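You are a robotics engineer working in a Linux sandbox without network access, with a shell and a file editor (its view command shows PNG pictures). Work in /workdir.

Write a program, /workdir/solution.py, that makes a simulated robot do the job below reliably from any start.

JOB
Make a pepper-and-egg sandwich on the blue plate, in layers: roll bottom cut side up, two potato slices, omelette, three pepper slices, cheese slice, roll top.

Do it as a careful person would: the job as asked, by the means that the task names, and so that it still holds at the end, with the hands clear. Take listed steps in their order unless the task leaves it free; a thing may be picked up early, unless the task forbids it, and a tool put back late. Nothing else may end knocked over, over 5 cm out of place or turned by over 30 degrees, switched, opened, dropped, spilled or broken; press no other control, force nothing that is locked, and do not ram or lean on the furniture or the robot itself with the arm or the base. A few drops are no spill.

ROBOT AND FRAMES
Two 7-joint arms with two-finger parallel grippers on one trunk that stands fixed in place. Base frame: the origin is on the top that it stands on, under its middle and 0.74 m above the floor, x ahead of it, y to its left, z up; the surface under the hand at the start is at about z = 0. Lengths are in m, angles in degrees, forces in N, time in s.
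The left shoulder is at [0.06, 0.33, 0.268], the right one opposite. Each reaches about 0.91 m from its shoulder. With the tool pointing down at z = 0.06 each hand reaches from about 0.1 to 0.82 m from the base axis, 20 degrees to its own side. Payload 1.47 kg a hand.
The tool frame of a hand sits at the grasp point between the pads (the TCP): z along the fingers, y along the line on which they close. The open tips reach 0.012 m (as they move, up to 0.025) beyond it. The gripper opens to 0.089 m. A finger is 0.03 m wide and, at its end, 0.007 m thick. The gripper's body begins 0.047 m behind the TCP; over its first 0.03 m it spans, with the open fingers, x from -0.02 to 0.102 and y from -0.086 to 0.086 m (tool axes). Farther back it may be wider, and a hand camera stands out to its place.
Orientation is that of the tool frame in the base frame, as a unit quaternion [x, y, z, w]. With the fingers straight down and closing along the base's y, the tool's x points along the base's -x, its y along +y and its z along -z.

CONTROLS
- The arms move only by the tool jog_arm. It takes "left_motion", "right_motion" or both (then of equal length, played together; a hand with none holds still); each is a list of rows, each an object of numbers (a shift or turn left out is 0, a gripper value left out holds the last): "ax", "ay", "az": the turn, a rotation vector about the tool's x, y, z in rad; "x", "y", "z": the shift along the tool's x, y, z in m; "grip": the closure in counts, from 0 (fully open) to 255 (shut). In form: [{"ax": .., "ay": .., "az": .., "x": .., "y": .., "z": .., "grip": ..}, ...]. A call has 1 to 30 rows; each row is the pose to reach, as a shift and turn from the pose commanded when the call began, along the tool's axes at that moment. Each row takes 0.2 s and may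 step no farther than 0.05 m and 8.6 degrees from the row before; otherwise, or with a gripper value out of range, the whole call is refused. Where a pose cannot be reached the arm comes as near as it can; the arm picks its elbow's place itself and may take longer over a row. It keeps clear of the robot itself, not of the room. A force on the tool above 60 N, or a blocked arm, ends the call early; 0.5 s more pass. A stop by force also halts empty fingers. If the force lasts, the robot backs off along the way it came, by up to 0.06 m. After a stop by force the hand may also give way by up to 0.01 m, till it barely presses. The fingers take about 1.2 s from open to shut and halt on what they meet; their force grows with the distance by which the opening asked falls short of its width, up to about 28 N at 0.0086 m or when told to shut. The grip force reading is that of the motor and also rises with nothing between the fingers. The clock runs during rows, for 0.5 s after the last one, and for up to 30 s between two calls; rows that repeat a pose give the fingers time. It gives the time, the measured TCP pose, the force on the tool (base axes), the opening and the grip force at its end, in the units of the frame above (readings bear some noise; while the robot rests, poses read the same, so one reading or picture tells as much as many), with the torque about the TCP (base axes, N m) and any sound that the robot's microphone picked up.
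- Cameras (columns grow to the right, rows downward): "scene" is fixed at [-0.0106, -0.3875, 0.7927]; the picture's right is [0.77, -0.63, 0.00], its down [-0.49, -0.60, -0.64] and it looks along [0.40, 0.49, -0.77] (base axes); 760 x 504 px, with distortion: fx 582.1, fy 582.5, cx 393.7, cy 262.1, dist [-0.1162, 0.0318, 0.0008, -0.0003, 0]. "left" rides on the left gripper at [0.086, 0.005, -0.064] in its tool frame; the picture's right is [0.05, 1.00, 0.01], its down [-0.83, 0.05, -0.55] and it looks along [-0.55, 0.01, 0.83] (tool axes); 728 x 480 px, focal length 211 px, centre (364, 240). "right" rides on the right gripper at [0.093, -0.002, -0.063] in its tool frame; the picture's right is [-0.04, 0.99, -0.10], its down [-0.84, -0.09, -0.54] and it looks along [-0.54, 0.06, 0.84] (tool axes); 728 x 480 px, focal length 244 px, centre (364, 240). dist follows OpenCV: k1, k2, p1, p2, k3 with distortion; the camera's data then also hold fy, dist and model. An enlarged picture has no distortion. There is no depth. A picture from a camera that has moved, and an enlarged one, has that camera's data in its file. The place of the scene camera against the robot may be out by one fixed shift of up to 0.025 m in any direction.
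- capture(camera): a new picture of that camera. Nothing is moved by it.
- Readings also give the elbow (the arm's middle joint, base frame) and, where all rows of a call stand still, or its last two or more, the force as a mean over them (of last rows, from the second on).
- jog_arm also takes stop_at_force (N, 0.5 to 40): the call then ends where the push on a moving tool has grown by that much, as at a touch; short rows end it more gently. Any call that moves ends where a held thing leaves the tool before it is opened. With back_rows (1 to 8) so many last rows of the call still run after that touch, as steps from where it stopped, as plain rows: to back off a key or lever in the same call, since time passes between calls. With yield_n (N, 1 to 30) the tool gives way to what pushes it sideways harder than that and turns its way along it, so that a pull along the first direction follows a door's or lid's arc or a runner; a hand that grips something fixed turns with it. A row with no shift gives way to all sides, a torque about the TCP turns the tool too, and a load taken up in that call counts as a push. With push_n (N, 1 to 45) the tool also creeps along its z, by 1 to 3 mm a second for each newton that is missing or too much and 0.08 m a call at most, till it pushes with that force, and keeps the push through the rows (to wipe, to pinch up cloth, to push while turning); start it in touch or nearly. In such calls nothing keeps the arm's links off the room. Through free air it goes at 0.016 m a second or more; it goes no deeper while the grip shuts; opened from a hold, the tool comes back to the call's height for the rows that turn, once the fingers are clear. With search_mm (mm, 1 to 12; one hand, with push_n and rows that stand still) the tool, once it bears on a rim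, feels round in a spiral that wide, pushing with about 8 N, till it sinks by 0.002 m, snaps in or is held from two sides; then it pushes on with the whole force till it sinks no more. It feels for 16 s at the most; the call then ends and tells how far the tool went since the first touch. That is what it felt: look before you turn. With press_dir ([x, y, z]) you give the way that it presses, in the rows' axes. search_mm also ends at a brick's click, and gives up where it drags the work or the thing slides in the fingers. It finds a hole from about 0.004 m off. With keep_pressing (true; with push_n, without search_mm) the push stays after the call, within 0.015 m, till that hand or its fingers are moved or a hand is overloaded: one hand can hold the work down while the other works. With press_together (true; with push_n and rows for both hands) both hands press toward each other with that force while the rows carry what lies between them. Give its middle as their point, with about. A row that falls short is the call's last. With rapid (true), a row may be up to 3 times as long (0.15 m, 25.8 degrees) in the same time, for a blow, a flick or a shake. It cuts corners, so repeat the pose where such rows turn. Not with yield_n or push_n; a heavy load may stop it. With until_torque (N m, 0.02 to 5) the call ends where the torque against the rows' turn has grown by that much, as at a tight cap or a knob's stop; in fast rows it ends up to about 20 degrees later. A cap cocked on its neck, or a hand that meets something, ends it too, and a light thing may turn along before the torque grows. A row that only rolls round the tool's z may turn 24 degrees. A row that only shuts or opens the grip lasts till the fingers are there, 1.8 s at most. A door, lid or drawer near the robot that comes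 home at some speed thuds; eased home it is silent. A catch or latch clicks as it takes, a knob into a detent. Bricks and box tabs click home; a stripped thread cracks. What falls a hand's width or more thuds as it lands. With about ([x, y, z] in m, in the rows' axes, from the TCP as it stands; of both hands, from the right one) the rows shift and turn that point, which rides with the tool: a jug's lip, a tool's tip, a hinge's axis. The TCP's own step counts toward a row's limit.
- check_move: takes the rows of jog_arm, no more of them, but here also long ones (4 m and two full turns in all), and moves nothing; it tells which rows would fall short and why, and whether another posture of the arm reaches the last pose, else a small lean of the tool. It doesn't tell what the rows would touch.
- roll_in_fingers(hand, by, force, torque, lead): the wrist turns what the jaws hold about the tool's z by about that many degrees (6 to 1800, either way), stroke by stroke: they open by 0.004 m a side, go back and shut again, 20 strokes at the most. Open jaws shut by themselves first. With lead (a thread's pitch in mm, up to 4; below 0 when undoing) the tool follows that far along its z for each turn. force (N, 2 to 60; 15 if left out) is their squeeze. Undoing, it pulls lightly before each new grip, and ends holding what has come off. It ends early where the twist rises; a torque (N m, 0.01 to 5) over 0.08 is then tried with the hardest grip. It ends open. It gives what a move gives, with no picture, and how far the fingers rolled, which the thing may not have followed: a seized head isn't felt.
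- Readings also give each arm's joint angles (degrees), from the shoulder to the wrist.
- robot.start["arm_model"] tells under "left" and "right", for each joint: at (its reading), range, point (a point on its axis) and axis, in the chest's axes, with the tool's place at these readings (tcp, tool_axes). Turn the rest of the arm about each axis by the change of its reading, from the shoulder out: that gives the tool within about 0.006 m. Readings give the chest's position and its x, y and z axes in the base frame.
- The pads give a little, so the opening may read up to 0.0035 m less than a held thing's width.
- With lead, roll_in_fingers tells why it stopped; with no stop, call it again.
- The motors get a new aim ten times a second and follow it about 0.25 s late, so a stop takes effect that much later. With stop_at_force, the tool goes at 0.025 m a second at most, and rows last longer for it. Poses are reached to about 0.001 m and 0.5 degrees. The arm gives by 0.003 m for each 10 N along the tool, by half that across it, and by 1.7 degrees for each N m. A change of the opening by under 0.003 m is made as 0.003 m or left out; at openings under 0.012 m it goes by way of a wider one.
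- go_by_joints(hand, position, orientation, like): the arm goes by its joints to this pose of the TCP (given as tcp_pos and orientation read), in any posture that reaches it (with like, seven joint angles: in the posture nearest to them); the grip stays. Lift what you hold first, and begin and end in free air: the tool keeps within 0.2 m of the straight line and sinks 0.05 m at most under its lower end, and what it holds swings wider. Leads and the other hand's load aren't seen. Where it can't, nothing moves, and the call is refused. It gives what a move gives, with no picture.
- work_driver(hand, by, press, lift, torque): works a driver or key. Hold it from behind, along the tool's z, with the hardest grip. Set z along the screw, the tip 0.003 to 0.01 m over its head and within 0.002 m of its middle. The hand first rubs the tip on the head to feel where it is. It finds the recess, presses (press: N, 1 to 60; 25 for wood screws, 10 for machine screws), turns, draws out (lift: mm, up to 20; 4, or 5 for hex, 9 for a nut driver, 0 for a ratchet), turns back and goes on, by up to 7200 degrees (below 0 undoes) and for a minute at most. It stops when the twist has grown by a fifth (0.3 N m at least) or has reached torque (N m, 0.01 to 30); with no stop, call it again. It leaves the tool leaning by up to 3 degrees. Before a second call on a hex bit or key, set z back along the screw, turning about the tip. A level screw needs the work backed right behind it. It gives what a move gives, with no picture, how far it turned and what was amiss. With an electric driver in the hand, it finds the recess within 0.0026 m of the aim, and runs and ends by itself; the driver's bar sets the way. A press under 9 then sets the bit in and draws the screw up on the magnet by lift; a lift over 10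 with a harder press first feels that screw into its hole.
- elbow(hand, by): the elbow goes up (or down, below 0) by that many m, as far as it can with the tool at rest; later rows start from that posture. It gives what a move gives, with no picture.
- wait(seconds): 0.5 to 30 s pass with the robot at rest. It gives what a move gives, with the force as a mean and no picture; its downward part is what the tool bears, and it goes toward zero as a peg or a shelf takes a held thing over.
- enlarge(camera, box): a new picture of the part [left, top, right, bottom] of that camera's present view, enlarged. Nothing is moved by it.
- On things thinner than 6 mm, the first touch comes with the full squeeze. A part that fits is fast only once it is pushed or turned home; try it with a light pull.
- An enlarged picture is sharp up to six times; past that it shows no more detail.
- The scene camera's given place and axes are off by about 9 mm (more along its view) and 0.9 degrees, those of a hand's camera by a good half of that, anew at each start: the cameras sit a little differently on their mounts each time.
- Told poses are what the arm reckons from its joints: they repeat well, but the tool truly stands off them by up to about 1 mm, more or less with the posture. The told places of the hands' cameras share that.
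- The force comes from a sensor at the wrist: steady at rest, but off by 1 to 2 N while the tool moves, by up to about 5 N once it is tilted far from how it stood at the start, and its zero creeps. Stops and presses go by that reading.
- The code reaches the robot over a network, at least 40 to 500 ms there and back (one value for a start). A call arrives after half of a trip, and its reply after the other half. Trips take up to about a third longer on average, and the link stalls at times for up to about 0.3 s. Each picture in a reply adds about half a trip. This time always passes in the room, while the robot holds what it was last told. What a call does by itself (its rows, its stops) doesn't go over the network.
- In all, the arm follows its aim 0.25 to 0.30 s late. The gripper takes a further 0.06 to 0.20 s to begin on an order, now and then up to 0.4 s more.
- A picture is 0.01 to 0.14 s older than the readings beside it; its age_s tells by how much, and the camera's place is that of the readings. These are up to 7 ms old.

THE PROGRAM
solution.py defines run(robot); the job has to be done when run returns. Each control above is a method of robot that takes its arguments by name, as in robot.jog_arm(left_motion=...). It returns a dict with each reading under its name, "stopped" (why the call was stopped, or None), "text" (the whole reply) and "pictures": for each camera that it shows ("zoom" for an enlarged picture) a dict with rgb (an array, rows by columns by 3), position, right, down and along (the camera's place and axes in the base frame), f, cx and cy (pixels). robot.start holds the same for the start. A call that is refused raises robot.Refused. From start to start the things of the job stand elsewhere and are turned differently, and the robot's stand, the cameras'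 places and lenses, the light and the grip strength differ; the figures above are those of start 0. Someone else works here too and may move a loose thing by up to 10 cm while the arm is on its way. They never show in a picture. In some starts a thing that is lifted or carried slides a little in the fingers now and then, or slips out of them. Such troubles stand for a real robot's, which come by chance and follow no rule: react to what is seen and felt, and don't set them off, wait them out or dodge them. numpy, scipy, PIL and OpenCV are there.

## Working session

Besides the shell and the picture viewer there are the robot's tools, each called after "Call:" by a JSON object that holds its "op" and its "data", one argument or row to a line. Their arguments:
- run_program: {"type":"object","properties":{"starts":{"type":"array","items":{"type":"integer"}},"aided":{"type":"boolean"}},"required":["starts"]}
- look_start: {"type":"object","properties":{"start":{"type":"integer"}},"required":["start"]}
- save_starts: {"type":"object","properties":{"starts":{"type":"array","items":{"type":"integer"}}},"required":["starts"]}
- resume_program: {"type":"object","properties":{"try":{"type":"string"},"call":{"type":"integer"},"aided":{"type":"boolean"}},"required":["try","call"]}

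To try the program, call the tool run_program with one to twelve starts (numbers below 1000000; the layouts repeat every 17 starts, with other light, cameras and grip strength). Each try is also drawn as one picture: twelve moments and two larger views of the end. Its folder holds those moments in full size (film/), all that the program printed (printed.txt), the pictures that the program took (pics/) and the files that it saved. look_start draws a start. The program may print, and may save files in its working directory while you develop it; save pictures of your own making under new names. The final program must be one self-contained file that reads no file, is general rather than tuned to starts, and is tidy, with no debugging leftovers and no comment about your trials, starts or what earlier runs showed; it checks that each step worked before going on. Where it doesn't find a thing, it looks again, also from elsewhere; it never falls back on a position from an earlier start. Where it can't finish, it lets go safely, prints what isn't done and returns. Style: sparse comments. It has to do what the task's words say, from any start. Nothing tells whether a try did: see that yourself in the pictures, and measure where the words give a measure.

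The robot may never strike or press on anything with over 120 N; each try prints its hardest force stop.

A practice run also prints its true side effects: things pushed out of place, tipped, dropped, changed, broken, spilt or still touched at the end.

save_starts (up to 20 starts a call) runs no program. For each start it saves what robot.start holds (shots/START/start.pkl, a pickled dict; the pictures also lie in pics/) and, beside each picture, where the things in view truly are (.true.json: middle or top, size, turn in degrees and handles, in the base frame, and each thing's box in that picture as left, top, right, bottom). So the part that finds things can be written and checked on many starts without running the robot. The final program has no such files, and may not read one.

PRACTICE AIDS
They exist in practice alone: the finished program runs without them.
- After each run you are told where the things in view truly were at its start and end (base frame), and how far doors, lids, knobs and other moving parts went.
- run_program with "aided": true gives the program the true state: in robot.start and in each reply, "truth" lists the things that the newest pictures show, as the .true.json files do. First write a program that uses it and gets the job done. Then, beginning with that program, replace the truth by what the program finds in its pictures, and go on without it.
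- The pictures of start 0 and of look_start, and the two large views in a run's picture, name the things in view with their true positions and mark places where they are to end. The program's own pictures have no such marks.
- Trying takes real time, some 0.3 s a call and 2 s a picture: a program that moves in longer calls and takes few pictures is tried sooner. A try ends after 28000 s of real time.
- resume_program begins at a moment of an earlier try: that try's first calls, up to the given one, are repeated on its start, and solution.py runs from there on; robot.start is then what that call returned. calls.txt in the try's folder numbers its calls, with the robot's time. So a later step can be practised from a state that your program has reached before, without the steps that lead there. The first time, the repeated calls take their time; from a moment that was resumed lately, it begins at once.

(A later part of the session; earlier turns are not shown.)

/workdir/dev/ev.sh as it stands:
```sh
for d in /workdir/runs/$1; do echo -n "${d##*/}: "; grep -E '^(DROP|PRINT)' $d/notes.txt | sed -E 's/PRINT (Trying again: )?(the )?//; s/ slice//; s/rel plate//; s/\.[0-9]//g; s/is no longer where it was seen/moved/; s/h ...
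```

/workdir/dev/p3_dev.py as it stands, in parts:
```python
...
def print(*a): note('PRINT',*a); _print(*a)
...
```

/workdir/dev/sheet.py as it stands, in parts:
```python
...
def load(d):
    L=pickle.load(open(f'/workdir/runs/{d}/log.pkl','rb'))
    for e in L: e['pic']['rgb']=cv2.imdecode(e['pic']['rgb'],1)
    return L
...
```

```bash
cd /workdir; sed -n 340,680p dev/p2_task.py; cat dev/p3_dev.py
```

```text
                    other in self.stack and other.top < thing.pos[2] and belief(other, views) < score for other in rivals):
                self.things.append(thing)

    def missing(self):
        return WANTED - Counter(thing.kind for thing in self.things + self.stack)

    def update(self, views, area):
        """Forgets what has left its place, and searches the area for all that is missing."""
        self.things = [thing for thing in self.things if not self.is_gone(thing, views)]
        if PLATE in self.missing():
            self.add_finds([PLATE], views, area)
        for plate in self.known(PLATE):
            for thing in self.stack:
                swing = turn(wrap(plate.yaw - self.plate.yaw))
                thing.pos = np.r_[plate.pos[:2], self.plate.pos[2]] + swing @ (thing.pos - self.plate.pos)
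                thing.rot = swing @ thing.rot
            self.plate = plate
            gone = [thing for thing in self.top_layer if self.is_gone(thing, views)]
            self.add_finds(self.missing(), views, area)
            gone = [thing for thing in gone if not any(
                other.pos[2] > thing.top and other.distance([thing.pos])[0] < 0.02 for other in self.things)]
            self.laid = {part: thing for part, thing in self.laid.items() if thing not in gone}
            self.add_finds({thing.kind for thing in gone}, views, area)

    def look_around(self, place):
        centre = np.r_[np.clip(place[:2], (0.27, -0.42), (0.48, 0.36)), 0.2]
        if self.hand.ease(centre) < 0.02:
            self.use(self.hands_for(centre)[0])
        views = []
        for wrist in (40, 110, 180):
            self.hand.travel(centre, downward(self.hand.bearing(centre) + self.hand.sign * wrist))
            views.append(self.hand.look())
        self.update(views, [(middle - 0.22, middle + 0.22) for middle in place[:2]])

    def find(self, kind):
        """The loose things of a kind; looks again from elsewhere if none is known."""
        for shift in ((0.03, 0.08, -0.03), (-0.05, 0.02, -0.04)):
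            if not self.known(kind):
                self.update(self.survey_views(shift), WORK_AREA)
        if not self.known(kind):
            raise NotSeen(f"no {kind.name} is to be seen")
        return self.known(kind)

    def let_go(self):
        """Sets down what the hand still holds, right where it is, and lifts the open hand."""
        hand = self.hand
        if hand.holds:
            hand.feel(np.r_[hand.pos[:2], self.board], step=3 * MM)
            hand.set_opening(hand.opening + 0.02)
        hand.rise()
        if hand.opening < OPEN - 3 * MM:
            hand.set_opening(OPEN)

    def lose(self, thing, place, why):
        if thing in self.things:
            self.things.remove(thing)
        self.let_go()
        self.look_around(place)
        raise Setback(f"the {thing.kind.name} {why}")

    # -------- picking

    def room(self, thing, points):
        """The least distance from the points to what stands round the thing; if in it, the taller the worse."""
        room = 1.0
        for other in self.things + self.stack:
            if other is not thing and other.top > thing.foot + 3 * MM:
                distance = other.distance(points)
                if other.kind in RIMS and other.covers(thing.pos):
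                    distance = -distance - RIMS[other.kind]
                room = min(room, distance.min() if distance.min() > 0 else (thing.foot - other.top) / 3)
        return room

    def plan_grip(self, thing):
        finger = np.array([[x * FINGER_WIDTH / 2, y, 0] for x in (-1, 0, 1) for y in (0, FINGER_THICKNESS)])
        grips = []
        for angle, cost in GRIP_ANGLES.get(thing.kind, {0: 0}).items():
            rot = thing.rot @ downward(angle)
            width = 2 * np.max(thing.ring() @ turn(angle)[:2, 1])
            if thing.kind is PEPPER and angle:
                width -= 1.1 * MM  # its ends taper
            for shift in (0, -0.009, 0.009):
                foot = thing.pos + rot @ [shift, 0, thing.size[2] / 2]
                rooms = np.array([self.room(thing, foot + side * (finger + [0, width / 2, 0]) @ rot.T)
                                  for side in (-1, 1)])
                gaps = np.clip(rooms / 2, 2.5 * MM, (7, 3.5)[self.tried.total() // 2 % 2] * MM)
                merit = (min(*rooms, 12 * MM, 3 * rooms.min() - 7 * MM) - cost - 0.3 * abs(shift)
                         - 2.5 * MM * self.tried[angle, shift] ** 2)
                grips.append(Grip(merit, (angle, shift), foot + rot[:, 1] * (gaps[1] - gaps[0]) / 2, rot,
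                                  width, width + gaps.sum()))
        return max(grips, key=lambda grip: grip.merit)

    def clashes(self, pos, rot):
        """Whether the gripper's body would meet something in that pose."""
        points = pos + UNDERSIDE @ rot.T
        return any(np.any((thing.distance(points) < 0.008) & (points[:, 2] < thing.top + 4 * MM))
                   for thing in self.things + self.stack)

    def choose_hand(self, grip):
        """Takes a hand that can make the grip; returns the tool's turn against it."""
        poses = [(abs(lean) / 8, turn(flip) @ turn(lean, "y")) for flip in (0, 180) for lean in range(-20, 31, 10)]
        for hand in self.hands_for(grip.foot):
            self.use(hand)
            hand.rise()
            hand.raise_elbow()
            for _, twist in sorted(poses, key=lambda pose: pose[0] + hand.awkwardness(grip.foot, grip.rot @ pose[1])):
                rot = grip.rot @ twist
                hover, pos = (grip.tcp(rot, height, grip.opening) for height in (0.05, 0))
                if not self.clashes(pos, rot) and hand.reaches([above(hover, TRAVEL_HEIGHT), hover, pos], rot):
                    return twist
        raise Setback(f"no hand reaches {grip.foot.round(3)}")

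    def confirm(self, thing, sure):
        """Measures the thing anew from close by, unless the sandwich hides it."""
        views = self.unhidden([self.hand.look()], thing.top)
        if support(thing, views)[1] < 0.4:
            return thing
        score, seen = refit(thing, views, slack((4, 4, 0.7), (0.5, 0.5), 4, 0.02), (3, 2, 1.5, 1))
        if score < sure or np.linalg.norm(seen.pos - thing.pos) > 0.007:
            self.lose(thing, thing.pos, "is no longer where it was seen")
        return seen

    def clear_height(self, thing):
        """How far over the thing's underside open fingers are clear of it and of the sandwich beside it."""
        return max([thing.size[2]] + [other.top - thing.foot + 0.05 * np.sin(np.radians(thing.tilt))
                                      for other in self.stack if other.distance([thing.pos])[0] < 0.06])

    def nudge(self, thing, grip):
        """Pushes or drags the thing away from the ledge that a finger has come down on."""
        hand, across = self.hand, self.hand.rot[:, 1] * [1, 1, 0]
        rooms = {side: self.room(thing, [hand.pos + side * across * (grip.opening / 2 + FINGER_THICKNESS)])
                 for side in (-1, 1)}
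        side = max(rooms, key=rooms.get) if min(rooms.values()) < 5 * MM else hand.free_side()
        clear = (grip.opening - grip.width) / 2 + FINGER_THICKNESS + 1.5 * MM
        if rooms[side] > clear + 0.01 or not self.plate.covers(thing.pos):
            hand.feel(hand.pos + side * across * clear + UP * 0.5 * MM, 3.0, 3 * MM)
            hand.feel(hand.pos - UP * 4 * MM)
            hand.feel(hand.pos + side * across * 0.012 - UP * MM, 6.0, 3 * MM)

    def pick(self, thing):
        """Grips the thing; returns its pose in the tool's frame."""
        grip = self.plan_grip(thing)
        self.tried[grip.manner] += 1
        twist = self.choose_hand(grip)
        hand, height, rot = self.hand, thing.size[2], grip.rot @ twist
        clear = self.clear_height(thing)
        hand.travel(grip.tcp(rot, max(height + 0.04, clear + 0.015), OPEN), rot)
        seen = self.confirm(thing, SURE - 0.1)
        change = seen.rot @ thing.rot.T
        grip = replace(grip, foot=seen.pos + change @ (grip.foot - thing.pos), rot=change @ grip.rot,
                       width=grip.width * np.sqrt(seen.size[1] / thing.size[1]))
        thing.pos, thing.rot = seen.pos, seen.rot

        rot, up = grip.rot @ twist, thing.rot[:, 2]
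        closed = grip.width - PINCH[thing.kind] + 2.5 * MM
        if thing.kind is CHEESE:
            hand.set_opening(0.025)
            hand.move(grip.tcp(rot, clear + 0.008, 0.025), rot, 0.02)
            if not hand.feel(grip.tcp(rot, -2 * MM, 0.025)):
                self.lose(thing, thing.pos, "is not felt where it was seen")
            error = up * ((hand.pos - grip.tcp(rot, height, 0.025)) @ up)
            grip.foot, thing.pos = grip.foot + error, thing.pos + error
            hand.move(hand.pos + up * 0.003)
            hand.set_opening(grip.opening)
            touched = hand.feel(grip.tcp(rot, 0, closed))
        else:
            hand.set_opening(grip.opening)
            hand.move(grip.tcp(rot, clear + 0.006, grip.opening), rot, 0.02)
            touched = hand.feel(grip.tcp(rot, -3.5 * MM, grip.opening), step=2 * MM)
        short = (hand.pos - grip.tcp(rot, 0, grip.opening)) @ up
        if short > 0.3 * height + 0.5 * MM + 1.5 * MM * self.tried.total():
            self.nudge(thing, grip)
            self.lose(thing, thing.pos, "has something in the fingers' way")
        spare = 0.6 * MM if thing.kind in (CHEESE, LID) or short > 4 * MM else 2 * MM
        if touched:
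            hand.move(hand.pos + up * (tip_reach(closed) - tip_reach(grip.opening) + spare))
        elif thing.kind is not CHEESE:
            hand.move(grip.tcp(rot, spare, closed))
        self.confirm(thing, SURE - 0.25)
        if not hand.pinch(grip.width - PINCH[thing.kind]):
            hand.set_opening(grip.opening)
            self.lose(thing, thing.pos, "was not caught")
        self.things.remove(thing)
        return replace(thing, pos=hand.rot.T @ (thing.pos - hand.pos) * [1, 0, 1], rot=hand.rot.T @ thing.rot)

    # -------- placing

    def in_hand(self, held):
        return replace(held, pos=self.hand.pos + self.hand.rot @ held.pos, rot=self.hand.rot @ held.rot)

    def carry(self, held, pos, rot, step, heading=None):
        for _ in range(3):
            arrived = self.hand.glide(pos, rot, step, heading)
            if not (arrived and self.hand.holds):
                self.hand.wait()
            if not self.hand.holds:
                self.lose(held, self.hand.pos, "slipped out of the fingers")
            if arrived:
                return
        raise Setback(f"the {held.kind.name} cannot be carried on")

    def level(self, kind):
        return max([thing.top for thing in self.stack if thing.kind is not kind] + [self.plate.foot + FLOOR])

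    def target(self, thing, part):
        """Where that part is to lie: over the roll's axis, spaced from what is already there of its layer."""
        base = self.laid.get(0, self.plate)
        axis = base.rot[:, 0] * (1 if base.rot[:, 0] @ self.onward > 0 else -1)
        drifts = [(other.pos - base.pos) @ axis - PARTS[index][1]
                  for index, other in self.laid.items() if other.kind is thing.kind]
        along = PARTS[part][1] + np.mean(drifts or 0)
        pos = np.r_[(base.pos + along * axis)[:2], self.level(thing.kind) + thing.size[2] / 2]
        return lying(thing.kind, pos, base.yaw + 90 * (thing.kind is PEPPER), thing.size)

    def lies_well(self, thing, target):
        leeway = 1 + 0.2 * self.tried.total()
        return (np.linalg.norm(thing.pos - target.pos) < 0.007 * leeway and thing.tilt < 6
                and (thing.kind is POTATO or abs(wrap(thing.yaw - target.yaw)) < 9 * leeway))

    def tool_pose(self, held, target):
        """The handier of the tool's two poses that lay the thing there."""
        rot = target.rot @ held.rot.T
        if held.kind is POTATO:  # any turn will do, so the fingers keep to the roll's sides
            rot = turn(wrap(target.yaw - np.degrees(np.arctan2(rot[1, 0], rot[0, 0])))) @ rot
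        rot = min((rot, turn(180) @ rot), key=lambda option: self.hand.awkwardness(target.pos, option))
        return target.pos - rot @ held.pos, rot

    def bring(self, held, pos, rot):
        """Carries the thing over a place, clear of all that stands about, and along the sandwich at the end."""
        thing = self.in_hand(held)
        height = self.hand.pos[2] - thing.to_base(thing.corners(SLAB))[:, 2].min() + 0.018 + max(
            self.board + 0.025, *(other.top for other in self.things + self.stack))
        if self.hand.pos[2] < height - 0.004:
            self.carry(held, above(self.hand.pos, height), None, 0.015)
        if not self.hand.is_at(above(pos, self.hand.pos[2]), rot):
            self.carry(held, above(pos, self.hand.pos[2]), rot, 0.04, turn(self.plate.yaw)[:, 0])

    def lay(self, held, pos, rot):
        """Sets the thing down by touch and lets go; returns where it was left."""
        hand = self.hand
        self.bring(held, pos, rot)
        self.carry(held, pos + UP * 0.009, rot, 0.01)
        hand.feel(pos - UP * 0.007, 1.8, 1.2 * MM)
        thing = self.in_hand(held)
        hand.glide(hand.pos + UP * 0.6 * MM)
        hand.set_opening(max(hand.opening, held.size[1]) + 0.008)
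        hand.move(hand.pos + UP * 0.065, step=0.015)
        hand.set_opening(OPEN)
        return thing

    def place(self, held, target):
        """Sees that the plate is still there and lays the thing on it. If the thing comes off the sandwich,
        the hand first goes aside to see that the layer under it is in order."""
        hand, origin = self.hand, (self.hand.pos, self.hand.rot)
        pos, rot = self.tool_pose(held, target)
        halt, watched = pos, [self.plate]
        if self.top_layer and self.plate.covers(self.in_hand(held).pos):
            halt = max((pos + side * 0.075 * self.plate.rot[:, 1] for side in (-1, 1)),
                       key=lambda place: 20 * hand.ease(place) - hand.awkwardness(place, rot) + 2 * place[0])
            watched += self.top_layer
        try:
            self.bring(held, halt, rot)
            views = [hand.look().without([self.in_hand(held)])]
            if self.doubts < 2 and any(self.is_gone(thing, views, 0.4) for thing in watched):
                self.doubts += 1
                raise Setback("the sandwich is not as it was left")
            return self.lay(held, pos, rot)
        except Setback:
            if hand.holds:
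                self.things.append(self.lay(held, *origin))
                self.look_around(target.pos)
            raise

    def check(self, thing, target):
        """Looks how the thing has come to lie; returns it if that will do."""
        thing = lying(thing.kind, np.r_[thing.pos[:2], target.pos[2]], thing.yaw, thing.size)
        score, thing = refit(thing, [self.hand.look()], slack((5, 5, 1), (1, 1), 5, 0.005),
                             shifts=np.array([0, -0.12, 0.12]) * thing.size[0])
        if score < SURE - 0.1:
            self.lose(thing, target.pos, "is not seen where it was laid")
        if not self.lies_well(thing, target):
            self.lose(thing, target.pos, "lies askew")
        return thing

    def choose_thing(self, part):
        """One that already lies on the plate, else the one with the most room round it."""
        self.find(PLATE)
        things = self.find(PARTS[part][0])
        nearest = min(things, key=lambda thing: np.linalg.norm(thing.pos - self.target(thing, part).pos))
        if self.plate.covers(nearest.pos):
            return nearest
        return max(things, key=lambda thing: self.plan_grip(thing).merit)

    def add(self, part):
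        thing = self.choose_thing(part)
        target = self.target(thing, part)
        if self.lies_well(thing, target):
            self.things.remove(thing)
        else:
            thing = self.check(self.place(self.pick(thing), target), target)
        self.laid[part] = thing
        self.tried.clear()
        self.doubts = 0

    def to_do(self):
        return [part for part in range(len(PARTS)) if part not in self.laid]

    def build(self):
        setbacks = Counter()
        while self.to_do():
            part = self.to_do()[0]
            try:
                if self.plate is None:
                    self.first_survey()
                self.add(part)
            except Setback as setback:
                setbacks[part] += 1
                self.let_go()
                if setbacks[part] == 10:
                    raise
                print(f"Trying again: {setback}.")

    def withdraw(self):
        for hand in sorted(self.hands, key=lambda hand: hand is not self.hand):
            hand.move(above(hand.pos, 0.25))
            hand.travel(*hand.home)


def run(robot):
    cook = Cook(robot)
    try:
        cook.build()
    except (Setback, NotSeen) as trouble:
        print(f"Not finished: {trouble}. Still to be laid: {', '.join(PARTS[part][0].name for part in cook.to_do())}.")
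    try:
        cook.withdraw()
    except Setback as trouble:
        print(f"The hands are not back at their resting places: {trouble}.")


# ---- dev logging
import pickle, sys
LOG=[]; TRUTH=[]; TXT=[]
def note(*a): TXT.append(' '.join(map(str,a)))
def mm(v): return '['+' '.join(f'{x*1000:.1f}' for x in v)+']'
TN={'pepper slice':'roasted pepper slice','blue plate':'blue oval plate','griddle':'black griddle'}
def err(t):
    c=[u for u in TRUTH if u['name']==TN.get(t.kind.name,t.kind.name)]
    s=f'{t.kind.name} {mm(t.pos)} y{t.yaw:.0f} t{t.tilt:.0f} s{mm(t.size[:2])}'
    if not c: return s
    u=min(c,key=lambda u:np.linalg.norm(u['centre']-t.pos))
    return s+f" ERR {mm(t.pos-u['centre'])} y{wrap(t.yaw-u['yaw']):.0f} t{t.tilt-u['tilt']:.0f}"
_look=Hand.look
def look(self):
    class Rb:
        def capture(_,camera):
            r=robot.capture(camera=camera); p=dict(r['pictures'][camera]); p['rgb']=cv2.imencode('.png',p['rgb'])[1]
            TRUTH[:]=[t for t in r.get('truth',[]) if 'size' in t]
            LOG.append(dict(tag=tag,side=camera,pic=p,pos=self.pos,quat=self.read('orientation'),w=self.opening,truth=list(TRUTH),mount=(self.mount.pos,self.mount.rot),fits=[]))
            return r
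    tag=sys._getframe(1).f_code.co_name.replace('survey_views','survey')
    robot=self.robot; self.robot=Rb()
    try: v=_look(self)
    finally: self.robot=robot
    v.index=len(LOG)-1
    return v
Hand.look=look
_belief=belief
_refit=refit
def refit(t0,views,*a,**k):
    b,t=_refit(t0,views,*a,**k); who=sys._getframe(1).f_code.co_name
    if who not in('search','update','<listcomp>','<lambda>','<genexpr>') and len(views)==1:
        note(f'  #{views[-1].index} {who} b{b:.2f} v{support(t,views)[1]:.1f} d{mm((t.pos-t0.pos)@t0.rot)}',err(t)); LOG[views[-1].index]['fits'].append((t.kind.name,t.pos,t.rot,t.size))
    return b,t
def wrapm(cls,name,after):
    f=getattr(cls,name)
    def g(self,*a,**k):
        r=f(self,*a,**k); after(self,r,*a,**k); return r
    setattr(cls,name,g)
def state(h): return f"t{h.reply['time']} {mm(h.pos)} w{h.opening*1000:.1f}/{h.asked*1000:.1f} g{h.squeeze} Fz{h.read('force')[2]}"
wrapm(Hand,'feel',lambda s,r,pos,*a,**k:note('  feel',r,'left',mm(s.pos-pos),state(s)))
wrapm(Hand,'set_opening',lambda s,r,w:sys._getframe(2).f_code.co_name=='pinch' and note('    close',state(s)))
wrapm(Cook,'choose_hand',lambda s,r,g:note(f'GRIP {s.hand.side} {g.manner} merit {g.merit*1000:.1f} gaps {(g.opening-g.width)*1000:.1f} lean {np.degrees(np.arcsin(-r[2,0])):.0f}'))
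wrapm(Hand,'pinch',lambda s,r,w,*a:note(f'  pinch {w*1000:.1f}',r,state(s),s.side,s.read('joint angles').round().astype(int)))
wrapm(Hand,'jog',lambda s,r,rows,**k:(not r and not k) and note('  STOP',s.reply['stopped'][:75],state(s)))
wrapm(Cook,'carry',lambda s,r,h,pos,*a,**k:note('  carry',mm(s.hand.pos-pos),state(s.hand)))
wrapm(Hand,'free_side',lambda s,r:note('  free_side',r,state(s)))
def upd(s,r,views,*a,**k):
    note('update',[v.index for v in views])
    TRUTH[:]=sum((LOG[v.index]['truth'] for v in views),[])
    for t in s.things+s.stack:
        note(f'    b{_belief(t,views):.2f}','S' if t in s.stack else '',err(t))
        for v in views: LOG[v.index]['fits'].append((t.kind.name,t.pos,t.rot,t.size))
wrapm(Cook,'update',upd)
_print=print
def print(*a): note('PRINT',*a); _print(*a)
_run=run
def run(robot):
    try: _run(robot)
    finally:
        pickle.dump(LOG,open('log.pkl','wb')); open('notes.txt','w').write('\n'.join(TXT)+'\n')


_build=Cook.build
def build(self):
    try: _build(self)
    finally:
        note('END'); [note('   S',err(t)) for t in self.stack]
Cook.build=build
```

```bash
cd /workdir; ls runs | tail -12; bash dev/ev.sh '028*' | cut -c1-200; cat dev/n.sh; cat dev/multi.py
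```

```text
027_start36
027_start38
027_start39
027_start42
027_start46
027_start49
028_start41
028_start43
028_start45
028_start47
028_start50
028_start59
028_start41: DROP roll bottom  [99 -17 74] potato blocked. potato slipped!. DROP omelette  [-101 2 69] DROP pepper  [-22 -1 84] pepper blocked. DROP pepper  [-184 -43 92] DROP cheese  [10 -1 89] DROP 
028_start43: DROP roll bottom  [42 -1 76] DROP omelette  [-151 -0 62] DROP pepper  [-116 -32 86] pepper blocked. pepper blocked. pepper blocked. pepper blocked. pepper was not caught. pepper blocked. 
028_start45: DROP roll bottom  [53 -20 74] DROP potato  [13 -1 67] DROP potato  [-111 5 69] DROP pepper  [21 -0 87] DROP pepper  [-112 2 92] pepper blocked. 
028_start47: roll bottom blocked. DROP roll bottom  [35 -1 64] DROP potato  [-44 -2 64] DROP omelette  [-4 1 66] DROP pepper  [-45 -3 88] DROP pepper  [-180 -26 88] DROP cheese  [70 3 86] doubt. doubt
028_start50: DROP potato  [-111 -5 66] potato slipped!. DROP potato  [-91 -2 64] potato slipped!. DROP pepper  [5 -1 88] DROP pepper  [-123 3 94] pepper blocked. pepper blocked. pepper slipped!. Not f
028_start59: DROP potato  [-144 -6 66] DROP omelette  [27 -2 67] pepper moved. DROP pepper  [-52 -2 81] DROP pepper  [-94 -4 92] pepper blocked. pepper blocked. pepper slipped!. Not finished: no peppe
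# usage: n.sh run pattern [after] [before]
grep -v '^    b' /workdir/runs/$1/notes.txt | grep -E -A${3:-0} -B${4:-0} "$2" | grep -v '^--' | sed 's/ slice//; s/stopped in row//' | cut -c1-165
import sys; sys.path.insert(0,'/workdir/dev')
from common import *
K={k.name:k for k in NAMES.values()}; ims=[]
for a in sys.argv[3:]:
    if '_' in a: L=load(a); V,M=views_of(L); nm=a[-2:]; continue
    k=int(a); v=V[k]; e=L[k]; v.mount=Mount(*e['mount'])
    im=draw(v,[Thing(K[n],p,r,s) for n,p,r,s in e['fits'] if n in K]) if 'raw' not in os.environ else v.raw.copy()
    im=(255*(im/255.)**0.7).astype(np.uint8)[:360,150:580].copy()
    cv2.putText(im,f"{nm}#{k} {e['tag']}",(5,350),0,.6,(255,255,255),2); ims.append(im)
sheet(ims,'/workdir/dev/o.png',int(sys.argv[1]),float(sys.argv[2]))
```

```bash
cd /workdir; grep -n -A60 'DROP cheese' runs/028_start41/notes.txt | sed 's/ slice//' | cut -c1-160 | head -90
```

```text
262:DROP cheese rel plate [10.0 -1.0 89.7]
263-update [71, 72, 73]
264-    b0.83  blue plate [338.7 -8.1 11.1] y91 t0 s[226.8 139.9] ERR [-0.3 -0.1 -1.9] y0 t0
265-    b0.60  griddle [363.9 -254.6 9.1] y0 t0 s[243.6 220.0] ERR [12.9 0.4 -1.9] y-90 t0
266-    b0.62  roll top [520.7 26.2 13.8] y135 t8 s[158.3 57.8] ERR [-1.3 0.2 -1.2] y0 t0
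267-    b0.69  cheese [337.9 0.7 63.4] y91 t0 s[125.6 50.4] ERR [-0.1 -0.3 -0.6] y0 t0
268-    b-0.30 S roll bottom [339.0 -8.4 16.0] y91 t0 s[159.3 58.6] ERR [-0.0 -0.4 -2.0] y0 t0
269-    b0.13 S potato [338.1 25.7 30.2] y90 t0 s[59.6 42.3] ERR [-0.9 -1.3 -1.8] y-2 t0
270-    b0.13 S potato [339.4 -48.1 30.5] y87 t1 s[59.6 42.7] ERR [0.4 -1.1 -1.5] y-3 t1
271-    b0.43 S omelette [339.1 -7.5 42.9] y90 t0 s[136.7 57.4] ERR [-0.9 -0.5 -2.1] y-1 t0
272-    b0.25 S pepper [339.3 28.2 54.9] y1 t0 s[63.7 17.9] ERR [0.3 1.2 -2.1] y0 t0
273-    b0.15 S pepper [339.1 -6.8 54.5] y-180 t0 s[62.8 19.6] ERR [0.1 0.2 -2.5] y-1 t0
274-    b0.17 S pepper [342.5 -43.4 54.6] y-179 t0 s[64.2 18.8] ERR [1.5 0.6 -2.4] y-0 t0
275-PRINT Trying again: the cheese slipped.
276-GRIP right (0, 0) merit 9.5 gaps 14.0 lean -0
277-  #74 confirm b0.76 v1.0 d[0.7 -0.2 -0.2] cheese [338.1 1.5 63.2] y91 t0 s[124.8 49.8] ERR [0.1 0.5 -0.8] y-0 t0
278-  feel True left [0.4 0.3 7.4] t801.7 [338.5 1.8 91.2] w25.7/25.0 g0.2 Fz1.3
279-  feel False left [0.2 0.0 -0.5] t807.7 [338.3 1.5 83.5] w64.4/64.4 g0.0 Fz0.3
280-  #75 confirm b0.83 v1.0 d[0.5 0.1 -0.4] cheese [338.0 1.9 63.1] y91 t0 s[125.4 49.4] ERR [0.0 0.9 -0.9] y0 t0
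281-    close t810.1 [338.4 1.7 83.9] w49.5/46.9 g5.7 Fz0.5
282-  pinch 46.9 True t810.1 [338.4 1.7 83.9] w49.5/46.9 g5.7 Fz0.5 right [ 31   7  19 135  -4  38 -38]
283-  carry [-0.3 -0.2 -0.0] t811.6 [338.1 1.5 100.3] w49.5/46.9 g5.7 Fz0.1
284-  carry [-0.3 -0.6 -0.1] t813.6 [413.6 -7.2 100.2] w49.5/46.9 g5.4 Fz0.1
285-  #76 is_gone b0.82 v0.4 d[0.2 -0.0 0.1] blue plate [338.7 -7.9 11.2] y91 t0 s[226.8 140.0] ERR [-0.3 0.1 -1.8] y-0 t0
286-  #76 is_gone b0.76 v1.0 d[-0.0 -0.9 -0.3] pepper [339.3 27.3 54.6] y1 t0 s[63.7 17.9] ERR [0.3 -0.7 -2.4] y0 t0
287-  #76 is_gone b0.74 v0.9 d[0.2 0.1 0.2] pepper [338.9 -6.9 54.7] y180 t0 s[62.9 19.6] ERR [-0.1 0.1 -2.3] y-1 t0
288-  #76 is_gone b0.73 v0.6 d[0.6 0.3 0.1] pepper [341.8 -43.6 54.7] y180 t0 s[64.2 18.8] ERR [0.8 0.4 -2.3] y-1 t0
289-  carry [-0.0 -0.2 0.3] t816.0 [338.9 -8.4 100.5] w49.5/46.9 g5.7 Fz-0.1
290-  carry [0.4 0.1 -0.1] t817.6 [339.3 -8.1 91.2] w49.5/46.9 g5.8 Fz0.0
291-  feel True left [-0.8 0.2 8.5] t820.2 [338.1 -8.0 83.8] w49.5/46.9 g5.8 Fz1.0
292-  #77 check b0.70 v1.0 d[-1.4 0.2 -0.1] cheese [338.0 -9.6 61.8] y91 t0 s[125.6 50.4] ERR [-0.0 -0.6 -2.2] y0 t0
293-GRIP right (0, 0) merit 12.0 gaps 14.0 lean -0
294-  #78 confirm b0.68 v1.0 d[-1.0 -1.0 0.0] roll top [522.2 26.2 13.6] y135 t8 s[158.9 57.6] ERR [0.2 0.2 -1.4] y0 t0
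295-  feel True left [0.9 0.2 4.5] t842.7 [523.2 26.4 19.4] w71.9/71.8 g0.3 Fz1.2
296-  #79 confirm b0.70 v1.0 d[-0.3 -0.0 0.1] roll top [522.4 26.0 13.6] y135 t8 s[159.3 57.6] ERR [0.4 0.0 -1.4] y0 t0
297-    close t846.6 [524.5 25.3 26.2] w45.9/44.0 g4.1 Fz2.9
298-  pinch 44.0 True t846.6 [524.5 25.3 26.2] w45.9/44.0 g4.1 Fz2.9 right [ 22  42  17  92  -8  54 -95]
299-  carry [-0.5 0.4 -0.9] t849.8 [524.0 25.7 116.7] w45.5/44.0 g4.0 Fz-0.2
300-DROP roll top rel plate [25.6 -82.9 104.8]
301-update [80, 81, 82]
302-    b0.76  blue plate [338.7 -8.1 11.1] y91 t0 s[226.8 139.9] ERR [-0.3 -0.1 -1.9] y0 t0
303-    b0.60  griddle [363.9 -254.6 9.1] y0 t0 s[243.6 220.0] ERR [12.9 0.4 -1.9] y-90 t0
304-    b0.92  roll top [482.4 46.2 37.0] y108 t14 s[161.2 58.6] ERR [2.4 0.2 19.0] y0 t-166
305-    b-0.26 S roll bottom [339.0 -8.4 16.0] y91 t0 s[159.3 58.6] ERR [-0.0 -0.4 -2.0] y0 t0
306-    b0.12 S potato [338.1 25.7 30.2] y90 t0 s[59.6 42.3] ERR [-0.9 -1.3 -1.8] y-2 t0
307-    b0.12 S potato [339.4 -48.1 30.5] y87 t1 s[59.6 42.7] ERR [0.4 -1.1 -1.5] y-3 t1
308-    b0.43 S omelette [339.1 -7.5 42.9] y90 t0 s[136.7 57.4] ERR [-0.9 -0.5 -2.1] y0 t0
309-    b0.24 S pepper [339.3 28.2 54.9] y1 t0 s[63.7 17.9] ERR [0.3 0.2 -2.1] y0 t0
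310-    b0.22 S pepper [339.1 -6.8 54.5] y-180 t0 s[62.8 19.6] ERR [0.1 0.2 -2.5] y-1 t0
311-    b0.20 S pepper [342.5 -43.4 54.6] y-179 t0 s[64.2 18.8] ERR [1.5 -0.4 -2.4] y-0 t0
312-    b0.72 S cheese [338.0 -9.6 61.8] y91 t0 s[125.6 50.4] ERR [-1.0 -1.6 -2.2] y1 t0
313-PRINT Trying again: the roll top slipped.
314-GRIP right (0, 0) merit 9.5 gaps 14.0 lean -0
315-  #83 confirm b0.93 v1.0 d[0.1 -1.1 -0.3] roll top [483.4 46.7 36.4] y109 t14 s[158.7 57.6] ERR [3.4 0.7 18.4] y1 t-166
316-  feel False left [0.3 0.3 0.0] t892.0 [483.9 47.0 37.5] w72.3/72.6 g0.1 Fz0.5
317-  #84 confirm b0.84 v1.0 d[0.9 -0.8 -1.0] roll top [483.6 47.7 35.3] y109 t14 s[156.6 57.2] ERR [3.6 1.7 17.3] y1 t-166
318-    close t895.7 [485.2 47.2 46.6] w44.6/44.4 g0.0 Fz0.4
319-    close t897.2 [485.1 47.1 46.5] w40.3/40.9 g0.1 Fz0.6
320-  pinch 44.4 False t897.2 [485.1 47.1 46.5] w40.3/40.9 g0.1 Fz0.6 right [ 24  43  20  87  -8  65 -64]
321-update [85, 86, 87]
322-    b0.64  blue plate [338.7 -8.1 11.1] y91 t0 s[226.8 139.9] ERR [-0.3 -0.1 -1.9] y0 t0
```

```bash
cd /workdir; sed -n '321,$p' runs/028_start41/notes.txt | grep -v -E ' S (roll b|potato|omel|pepper)|griddle' | sed 's/ slice//' | cut -c1-150 | head -90
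```

```text
update [85, 86, 87]
    b0.64  blue plate [338.7 -8.1 11.1] y91 t0 s[226.8 139.9] ERR [-0.3 -0.1 -1.9] y0 t0
    b0.93  roll top [477.1 44.8 39.0] y110 t1 s[160.4 56.4] ERR [0.1 -0.2 21.0] y-0 t-179
    b0.67 S cheese [338.0 -9.6 61.8] y91 t0 s[125.6 50.4] ERR [-1.0 -1.6 -2.2] y1 t0
PRINT Trying again: the roll top was not caught.
GRIP left (0, -0.009) merit 9.3 gaps 7.0 lean -0
  #88 confirm b0.86 v1.0 d[-1.6 -0.2 -0.1] roll top [477.8 43.4 38.9] y110 t1 s[155.6 57.9] ERR [0.8 -1.6 20.9] y-0 t-179
  feel False left [0.7 -0.2 0.0] t944.8 [475.5 51.6 42.4] w63.7/63.4 g0.1 Fz0.0
  #89 confirm b0.63 v0.9 d[0.8 -0.4 -0.1] roll top [477.9 44.3 38.8] y109 t1 s[157.7 56.9] ERR [0.9 -0.7 20.8] y-1 t-179
    close t948.7 [474.9 50.9 51.1] w45.9/43.4 g5.2 Fz2.5
  pinch 43.4 True t948.7 [474.9 50.9 51.1] w45.9/43.4 g5.2 Fz2.5 left [ 18  22  16 121 -10  39 -29]
  carry [0.0 0.0 -0.9] t951.3 [474.9 50.9 108.2] w45.5/43.4 g4.8 Fz-0.5
  carry [-1.2 1.0 -0.1] t954.1 [337.7 0.8 108.1] w45.5/43.4 g5.1 Fz0.4
  #90 is_gone b0.49 v0.5 d[0.2 0.0 0.0] blue plate [338.7 -7.9 11.1] y91 t0 s[226.7 140.0] ERR [-0.3 0.1 -1.9] y0 t0
  carry [2.3 -0.9 2.4] t956.1 [341.2 -1.1 101.4] w45.2/43.4 g4.3 Fz3.4
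  feel True left [1.3 -0.5 16.9] t959.1 [340.2 -0.7 99.9] w45.5/43.4 g4.7 Fz0.9
  #91 check b0.46 v1.0 d[2.3 0.7 -0.3] roll top [339.6 -6.6 77.5] y90 t0 s[160.4 56.3] ERR [-4.4 -17.6 8.5] y-2 t-171
END
   S cheese [338.0 -9.6 61.8] y91 t0 s[125.6 50.4] ERR [83.0 70.4 54.8] y-29 t0
   S roll top [339.6 -6.6 77.5] y90 t0 s[160.4 56.3] ERR [-4.4 -17.6 8.5] y-2 t-171
```

```bash
cd /workdir; for r in 50 59; do echo == $r; awk '/DROP pepper/{c++} c>=2' runs/028_start$r/notes.txt | grep -v -E ' S (roll b|potato|omel)|griddle|roll top|cheese|blue plate' | sed 's/ slice//' | cut -c1-140 | head -52; done
```

```text
== 50
DROP pepper rel plate [-123.1 3.8 94.0]
update [55, 56, 57]
    b0.88  pepper [381.6 -188.4 11.4] y47 t0 s[67.3 20.7] ERR [-0.4 0.6 -1.6] y-0 t0
    b0.90  pepper [337.1 -99.9 14.4] y173 t0 s[65.5 19.1] ERR [1.1 0.1 -0.6] y-0 t-40
    b0.55 S pepper [344.4 60.5 54.4] y-2 t0 s[66.7 18.6] ERR [1.4 -0.5 -3.6] y0 t0
PRINT Trying again: the pepper slipped.
GRIP right (0, 0) merit 12.0 gaps 14.0 lean -0
  #58 confirm b0.89 v1.0 d[0.3 -0.1 -0.2] pepper [381.8 -188.2 11.2] y47 t0 s[67.1 20.4] ERR [-0.2 0.8 -1.8] y0 t0
  feel True left [0.7 0.2 6.4] t562.4 [382.6 -188.0 34.3] w34.9/34.7 g0.0 Fz0.2
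  #59 confirm b0.90 v1.0 d[0.5 -0.2 -0.4] pepper [382.3 -187.9 10.8] y47 t0 s[66.8 20.4] ERR [0.3 1.1 -2.2] y0 t0
    close t565.8 [382.5 -188.1 36.4] w19.6/16.5 g7.3 Fz0.0
    close t567.0 [382.5 -188.1 36.4] w19.6/17.5 g7.7 Fz-0.1
  pinch 16.5 True t567.0 [382.5 -188.1 36.4] w19.6/17.5 g7.7 Fz-0.1 right [  4   2  20 153  -2  25 -22]
  carry [-0.3 -0.3 0.8] t569.5 [382.2 -188.4 107.5] w19.6/17.5 g7.3 Fz-0.3
  carry [-0.5 -0.4 0.2] t578.2 [340.1 24.3 107.7] w19.6/17.5 g6.0 Fz-0.3
  carry [0.4 0.2 0.4] t579.8 [341.0 24.9 89.0] w19.6/17.5 g5.7 Fz-0.2
  feel True left [0.6 -0.0 6.9] t582.5 [341.2 24.7 79.5] w19.6/17.5 g5.7 Fz0.2
  #61 check b0.90 v1.0 d[0.0 0.6 -0.4] pepper [341.7 24.3 54.0] y179 t0 s[67.3 20.6] ERR [2.7 -0.7 -4.0] y-0 t0
GRIP right (0, 0) merit -16.6 gaps 5.0 lean -0
  #62 confirm b0.84 v1.0 d[0.5 0.4 -0.2] pepper [336.5 -100.3 14.3] y172 t0 s[65.3 18.9] ERR [0.5 -0.3 -0.7] y-1 t-39
  feel True left [0.6 0.3 16.5] t601.8 [337.1 -99.9 48.0] w23.7/24.1 g0.1 Fz0.2
  feel False left [-0.3 -0.3 0.2] t603.2 [335.3 -111.6 48.7] w23.7/24.1 g0.1 Fz-0.4
  feel True left [0.2 0.1 0.8] t604.7 [335.5 -111.5 45.5] w23.7/24.1 g0.0 Fz0.3
  feel True left [0.4 3.4 1.5] t606.6 [334.3 -120.0 46.0] w23.7/24.1 g0.8 Fz0.9
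update [63, 64, 65]
    b0.94  pepper [337.2 -108.5 14.7] y173 t0 s[65.6 18.9] ERR [1.2 0.5 -0.3] y-1 t-45
    b0.56 S pepper [344.4 60.5 54.4] y-2 t0 s[66.7 18.6] ERR [1.4 -0.5 -3.6] y0 t0
    b0.49 S pepper [341.7 24.3 54.0] y179 t0 s[67.3 20.6] ERR [2.7 -0.7 -4.0] y-0 t0
PRINT Trying again: the pepper has something in the fingers' way.
GRIP right (0, 0) merit -15.0 gaps 5.0 lean -0
  #66 confirm b0.92 v1.0 d[0.2 0.6 -0.2] pepper [336.9 -109.1 14.5] y173 t0 s[65.4 18.6] ERR [0.9 -0.1 -0.5] y-1 t-45
  feel True left [-0.2 -0.3 9.8] t639.1 [336.7 -109.4 41.5] w24.4/23.9 g0.4 Fz0.2
  feel True left [-1.3 -9.6 -0.8] t641.4 [336.9 -107.5 41.2] w24.4/23.9 g0.0 Fz-0.1
  feel True left [0.2 -0.4 3.1] t642.7 [337.1 -107.9 40.3] w23.9/23.9 g0.0 Fz0.1
  feel True left [-1.3 -10.2 1.1] t645.1 [337.4 -106.2 40.4] w24.4/23.9 g0.2 Fz0.3
update [67, 68, 69]
    b0.95  pepper [337.3 -106.6 14.9] y173 t0 s[65.6 18.1] ERR [1.3 0.4 -1.1] y0 t-54
    b0.52 S pepper [344.4 60.5 54.4] y-2 t0 s[66.7 18.6] ERR [1.4 -1.5 -3.6] y0 t0
    b0.44 S pepper [341.7 24.3 54.0] y179 t0 s[67.3 20.6] ERR [2.7 -1.7 -4.0] y-0 t0
PRINT Trying again: the pepper has something in the fingers' way.
GRIP right (0, -0.009) merit -15.0 gaps 5.0 lean -0
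  #70 confirm b0.89 v1.0 d[0.3 0.2 -0.3] pepper [337.0 -106.7 14.6] y172 t0 s[65.6 17.7] ERR [1.0 0.3 -1.4] y-1 t-54
  feel True left [0.1 0.2 8.4] t675.5 [328.2 -105.3 40.2] w23.7/23.1 g0.1 Fz0.6
  #71 confirm b0.81 v0.8 d[0.3 0.5 -0.3] pepper [336.6 -107.2 14.3] y171 t0 s[65.5 17.8] ERR [0.6 -0.2 -1.7] y-2 t-54
    close t678.4 [328.3 -106.4 41.3] w14.4/13.8 g2.2 Fz2.2
  pinch 13.8 True t678.4 [328.3 -106.4 41.3] w14.4/13.8 g2.2 Fz2.2 right [  40    0    0  154    0   27 -133]
update [72, 73, 74]
    b0.50 S pepper [344.4 60.5 54.4] y-2 t0 s[66.7 18.6] ERR [1.4 -1.5 -3.6] y0 t0
    b0.43 S pepper [341.7 24.3 54.0] y179 t0 s[67.3 20.6] ERR [2.7 -2.7 -4.0] y-0 t0
PRINT Trying again: the pepper slipped out of the fingers.
update [75, 76, 77, 78, 79, 80, 81, 82]
    b0.58 S pepper [344.4 60.5 54.4] y-2 t0 s[66.7 18.6] ERR [1.4 -1.5 -3.6] y0 t0
== 59
DROP pepper rel plate [-94.2 -4.6 92.3]
update [53, 54, 55]
    b0.74  pepper [312.2 -130.2 18.0] y23 t0 s[65.1 18.9] ERR [-0.8 -0.2 -0.0] y-1 t-25
    b0.71 S pepper [292.9 -14.1 56.3] y-175 t0 s[65.3 18.6] ERR [-2.1 -1.1 -1.7] y-0 t0
    b0.76 S pepper [297.9 -50.3 55.7] y-176 t0 s[64.7 20.0] ERR [0.9 0.7 -2.3] y-1 t0
PRINT Trying again: the pepper slipped.
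GRIP right (90, 0) merit -22.2 gaps 5.0 lean -0
  feel True left [1.1 0.3 12.3] t576.6 [313.3 -129.9 41.3] w69.6/69.0 g0.0 Fz0.7
update [57, 58, 59]
    b0.73  pepper [311.9 -130.2 18.1] y22 t0 s[64.9 19.1] ERR [-1.1 -0.2 0.1] y-2 t-25
    b0.73 S pepper [292.9 -14.1 56.3] y-175 t0 s[65.3 18.6] ERR [-2.1 -1.1 -1.7] y-0 t0
    b0.80 S pepper [297.9 -50.3 55.7] y-176 t0 s[64.7 20.0] ERR [0.9 0.7 -2.3] y-1 t0
PRINT Trying again: the pepper has something in the fingers' way.
GRIP right (90, 0) merit -24.6 gaps 5.0 lean -0
  feel True left [0.6 -0.4 12.4] t609.1 [312.5 -130.6 41.5] w68.3/68.8 g0.0 Fz0.6
update [61, 62, 63]
    b0.72  pepper [311.9 -130.3 18.3] y22 t0 s[64.8 18.9] ERR [-1.1 -0.3 0.3] y-2 t-25
    b0.72 S pepper [292.9 -14.1 56.3] y-175 t0 s[65.3 18.6] ERR [-2.1 -1.1 -1.7] y-0 t0
    b0.78 S pepper [297.9 -50.3 55.7] y-176 t0 s[64.7 20.0] ERR [0.9 0.7 -2.3] y-1 t0
PRINT Trying again: the pepper has something in the fingers' way.
GRIP right (90, -0.009) merit -24.5 gaps 5.0 lean -0
  feel True left [0.6 -0.1 12.0] t642.0 [309.2 -122.1 41.4] w68.3/68.7 g0.5 Fz1.2
    close t645.2 [309.2 -121.7 43.8] w59.8/59.6 g1.1 Fz2.5
    close t646.8 [309.2 -121.5 44.3] w55.3/56.1 g1.3 Fz4.7
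  pinch 59.6 True t646.8 [309.2 -121.5 44.3] w55.3/56.1 g1.3 Fz4.7 right [ 36  -5   4 159   0  26 -73]
update [66, 67, 68]
    b0.20 S pepper [292.9 -14.1 56.3] y-175 t0 s[65.3 18.6] ERR [-2.1 -3.1 -1.7] y1 t0
    b0.53 S pepper [297.9 -50.3 55.7] y-176 t0 s[64.7 20.0] ERR [1.9 -1.3 -2.3] y0 t0
PRINT Trying again: the pepper slipped out of the fingers.
update [69, 70, 71, 72, 73, 74, 75, 76]
    b0.38 S pepper [292.9 -14.1 56.3] y-175 t0 s[65.3 18.6] ERR [-2.1 -3.1 -1.7] y1 t0
    b0.40 S pepper [297.9 -50.3 55.7] y-176 t0 s[64.7 20.0] ERR [1.9 -1.3 -2.3] y0 t0
update [77, 78, 79, 80, 81, 82, 83, 84]
    b0.46 S pepper [292.9 -14.1 56.3] y-175 t0 s[65.3 18.6] ERR [-2.1 -3.1 -1.7] y1 t0
    b0.51 S pepper [297.9 -50.3 55.7] y-176 t0 s[64.7 20.0] ERR [1.9 -1.3 -2.3] y0 t0
END
   S pepper [292.9 -14.1 56.3] y-175 t0 s[65.3 18.6] ERR [-2.1 -3.1 -1.7] y1 t0
   S pepper [297.9 -50.3 55.7] y-176 t0 s[64.7 20.0] ERR [1.9 -1.3 -2.3] y0 t0
```

```bash
cd /workdir; raw=1 python3 dev/multi.py 3 1 028_start50 56 72 73 028_start59 54 66 67
```

```text
(no output)
```

View /workdir/dev/o.png

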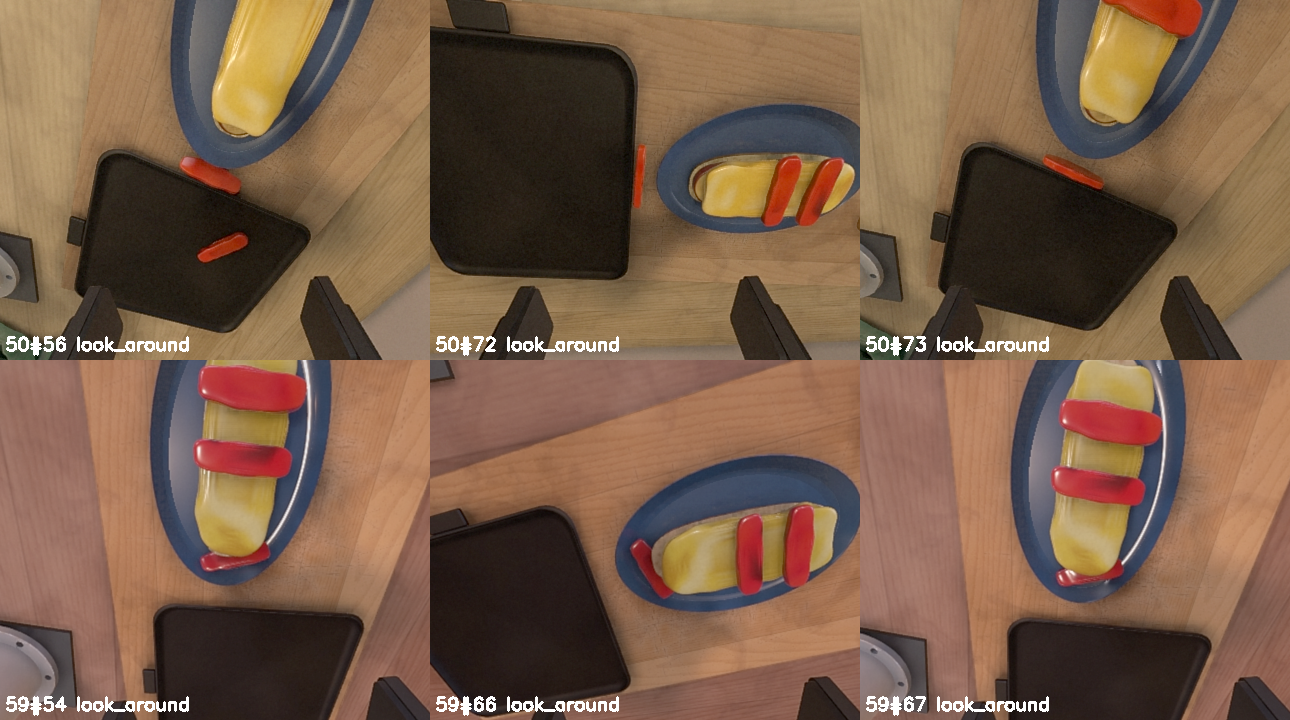

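```bash
cd /workdir; ls shots | tr '\n' ' '; ls shots/0 shots/0/pics; python3 - <<'E'
import json,glob,collections
c=collections.defaultdict(list)
for f in glob.glob('shots/*/pics/*scene*.true.json'):
    d=json.load(open(f))
    d=d if isinstance(d,list) else d.get('things',d)
    for t in d:
        if 'tilt' in t: c[t['name']].append(round(t['tilt']))
for k,v in c.items():
    if len(v)>15: print(k,len(v),sorted(set(v)))
E
grep -l 'slipped' runs/0[0-2]*/notes.txt | while read f; do grep -q DROP $f || echo $f; done
```

```text
0 1 10 11 12 13 14 15 16 17 18 19 2 3 4 5 6 7 8 9 shots/0:
pics
start.pkl

shots/0/pics:
000_left.json
000_left.png
000_left.true.json
000_right.json
000_right.png
000_right.true.json
000_scene.json
000_scene.png
000_scene.true.json
roll bottom 20 [0, 6, 7, 10, 12, 14, 15]
potato slice 40 [0]
omelette 20 [0]
roasted pepper slice 60 [0]
cheese slice 20 [0]
roll top 20 [0, 7, 8, 12, 15]
blue oval plate 20 [0]
black griddle 20 [0]
cheddar block 16 [0]
beech cutting board 20 [0]
runs/023_start21/notes.txt
```

```bash
cd /workdir; grep -l -i -E 'slip|left the' runs/0*/printed.txt | while read f; do d=$(dirname $f); grep -q DROP $d/notes.txt 2>/dev/null || { echo $d; grep -i -E 'slip|left the' $f | head -3 | cut -c1-150; }; done; bash dev/n.sh 023_start21 'slipped' 0 7; tail -3 runs/025_start*/calls.txt | cut -c1-120 | grep -v '^$' | head -12
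```

```text
runs/004_start10
  stopped: stopped in row 5 (left hand): the held thing left the tool; the commanded pose is now the measured one
runs/004_start9
  stopped: stopped in row 5 (right hand): the held thing left the tool; the commanded pose is now the measured one
runs/005_start14
  stopped: stopped in row 4 (left hand): the held thing left the tool; the commanded pose is now the measured one
  stopped: stopped in row 4 (left hand): the held thing left the tool; the commanded pose is now the measured one
  stopped: stopped in row 4 (left hand): the held thing left the tool; the commanded pose is now the measured one
runs/008_start10
17.4 305.9 0.0221 1.2 [-0.1, -0.2, 0.1] 0.0329 stopped in row 3 (right hand): the held thing left the tool;
13.5 316.0 0.0133 0.0 [-0.2, -0.4, 0.2] 0.0327 stopped in row 3 (right hand): the held thing left the tool;
runs/010_start10
17.4 321.8 0.0265 0.4 0.2 0.0348 stopped in row 3 (right hand): the held thing left the tool;
runs/011_start10
17 329.3 0.0177 0.9 0.3 0.0334 stopped in row 3 (right hand): the held thing left the tool;
runs/019_start10
52.6 403.4 0.0585 1.6 stopped in row 1 (left hand): the held thing left the tool; the commanded pose is now the measured one
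runs/023_start21
Trying again: the omelette slipped out of the fingers.
Trying again: the cheese slice slipped out of the fingers.
  feel True left [-0.1 -0.2 13.9] t216.8 [343.9 -351.4 34.8] w66.7/66.7 g0.1 Fz1.1
  #21 confirm b0.83 v0.9 d[-0.3 -0.0 -0.1] omelette [344.2 -353.5 12.2] y12 t0 s[140.8 56.9] ERR [1.2 0.5 -1.8] y0 t0
    close t219.6 [344.2 -351.6 37.4] w55.4/53.4 g3.6 Fz0.4
  pinch 53.4 True t219.6 [344.2 -351.6 37.4] w55.4/53.4 g3.6 Fz0.4 right [-13 -10  10 166   3  24 -19]
  carry [0.2 0.1 0.1] t221.6 [344.4 -351.5 87.3] w55.4/53.4 g3.5 Fz-1.0
  STOP  9 (right hand): the held thing left the tool; the commanded  t223.7 [359.5 -240.7 87.0] w54.1/53.4 g0.0 Fz0.1
update [22, 23, 24]
PRINT Trying again: the omelette slipped out of the fingers.
  #47 measure_held b0.82 v0.8 d[-0.2 0.2 1.1] cheese [394.4 -4.9 82.7] y106 t0 s[125.6 49.4] ERR [0.4 -0.9 1.7] y-0 t0
  #47 measure_held b0.82 v0.8 d[-0.6 0.2 1.6] cheese [394.5 -5.2 83.2] y106 t0 s[125.3 49.2] ERR [0.5 -1.2 2.2] y-0 t0
  #47 is_gone b0.66 v0.8 d[0.1 -1.1 -0.5] pepper [321.4 -21.7 54.5] y-165 t1 s[63.1 19.0] ERR [0.4 1.3 -0.5] y0 t1
  #47 is_gone b0.65 v1.0 d[0.0 1.1 -0.3] pepper [328.1 -59.1 55.7] y-165 t0 s[58.7 19.0] ERR [1.1 0.9 0.7] y0 t0
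  #47 is_gone b0.70 v0.6 d[-0.7 -0.5 -0.3] pepper [313.0 12.5 54.7] y-166 t1 s[63.0 20.2] ERR [2.0 1.5 -0.3] y0 t1
  STOP  5 (left hand): the held thing left the tool; the commanded p t515.8 [320.9 -23.7 101.6] w47.9/48.1 g0.0 Fz-0.5
update [48, 49, 50]
PRINT Trying again: the cheese slipped out of the fingers.tail: option used in invalid context -- 3
```

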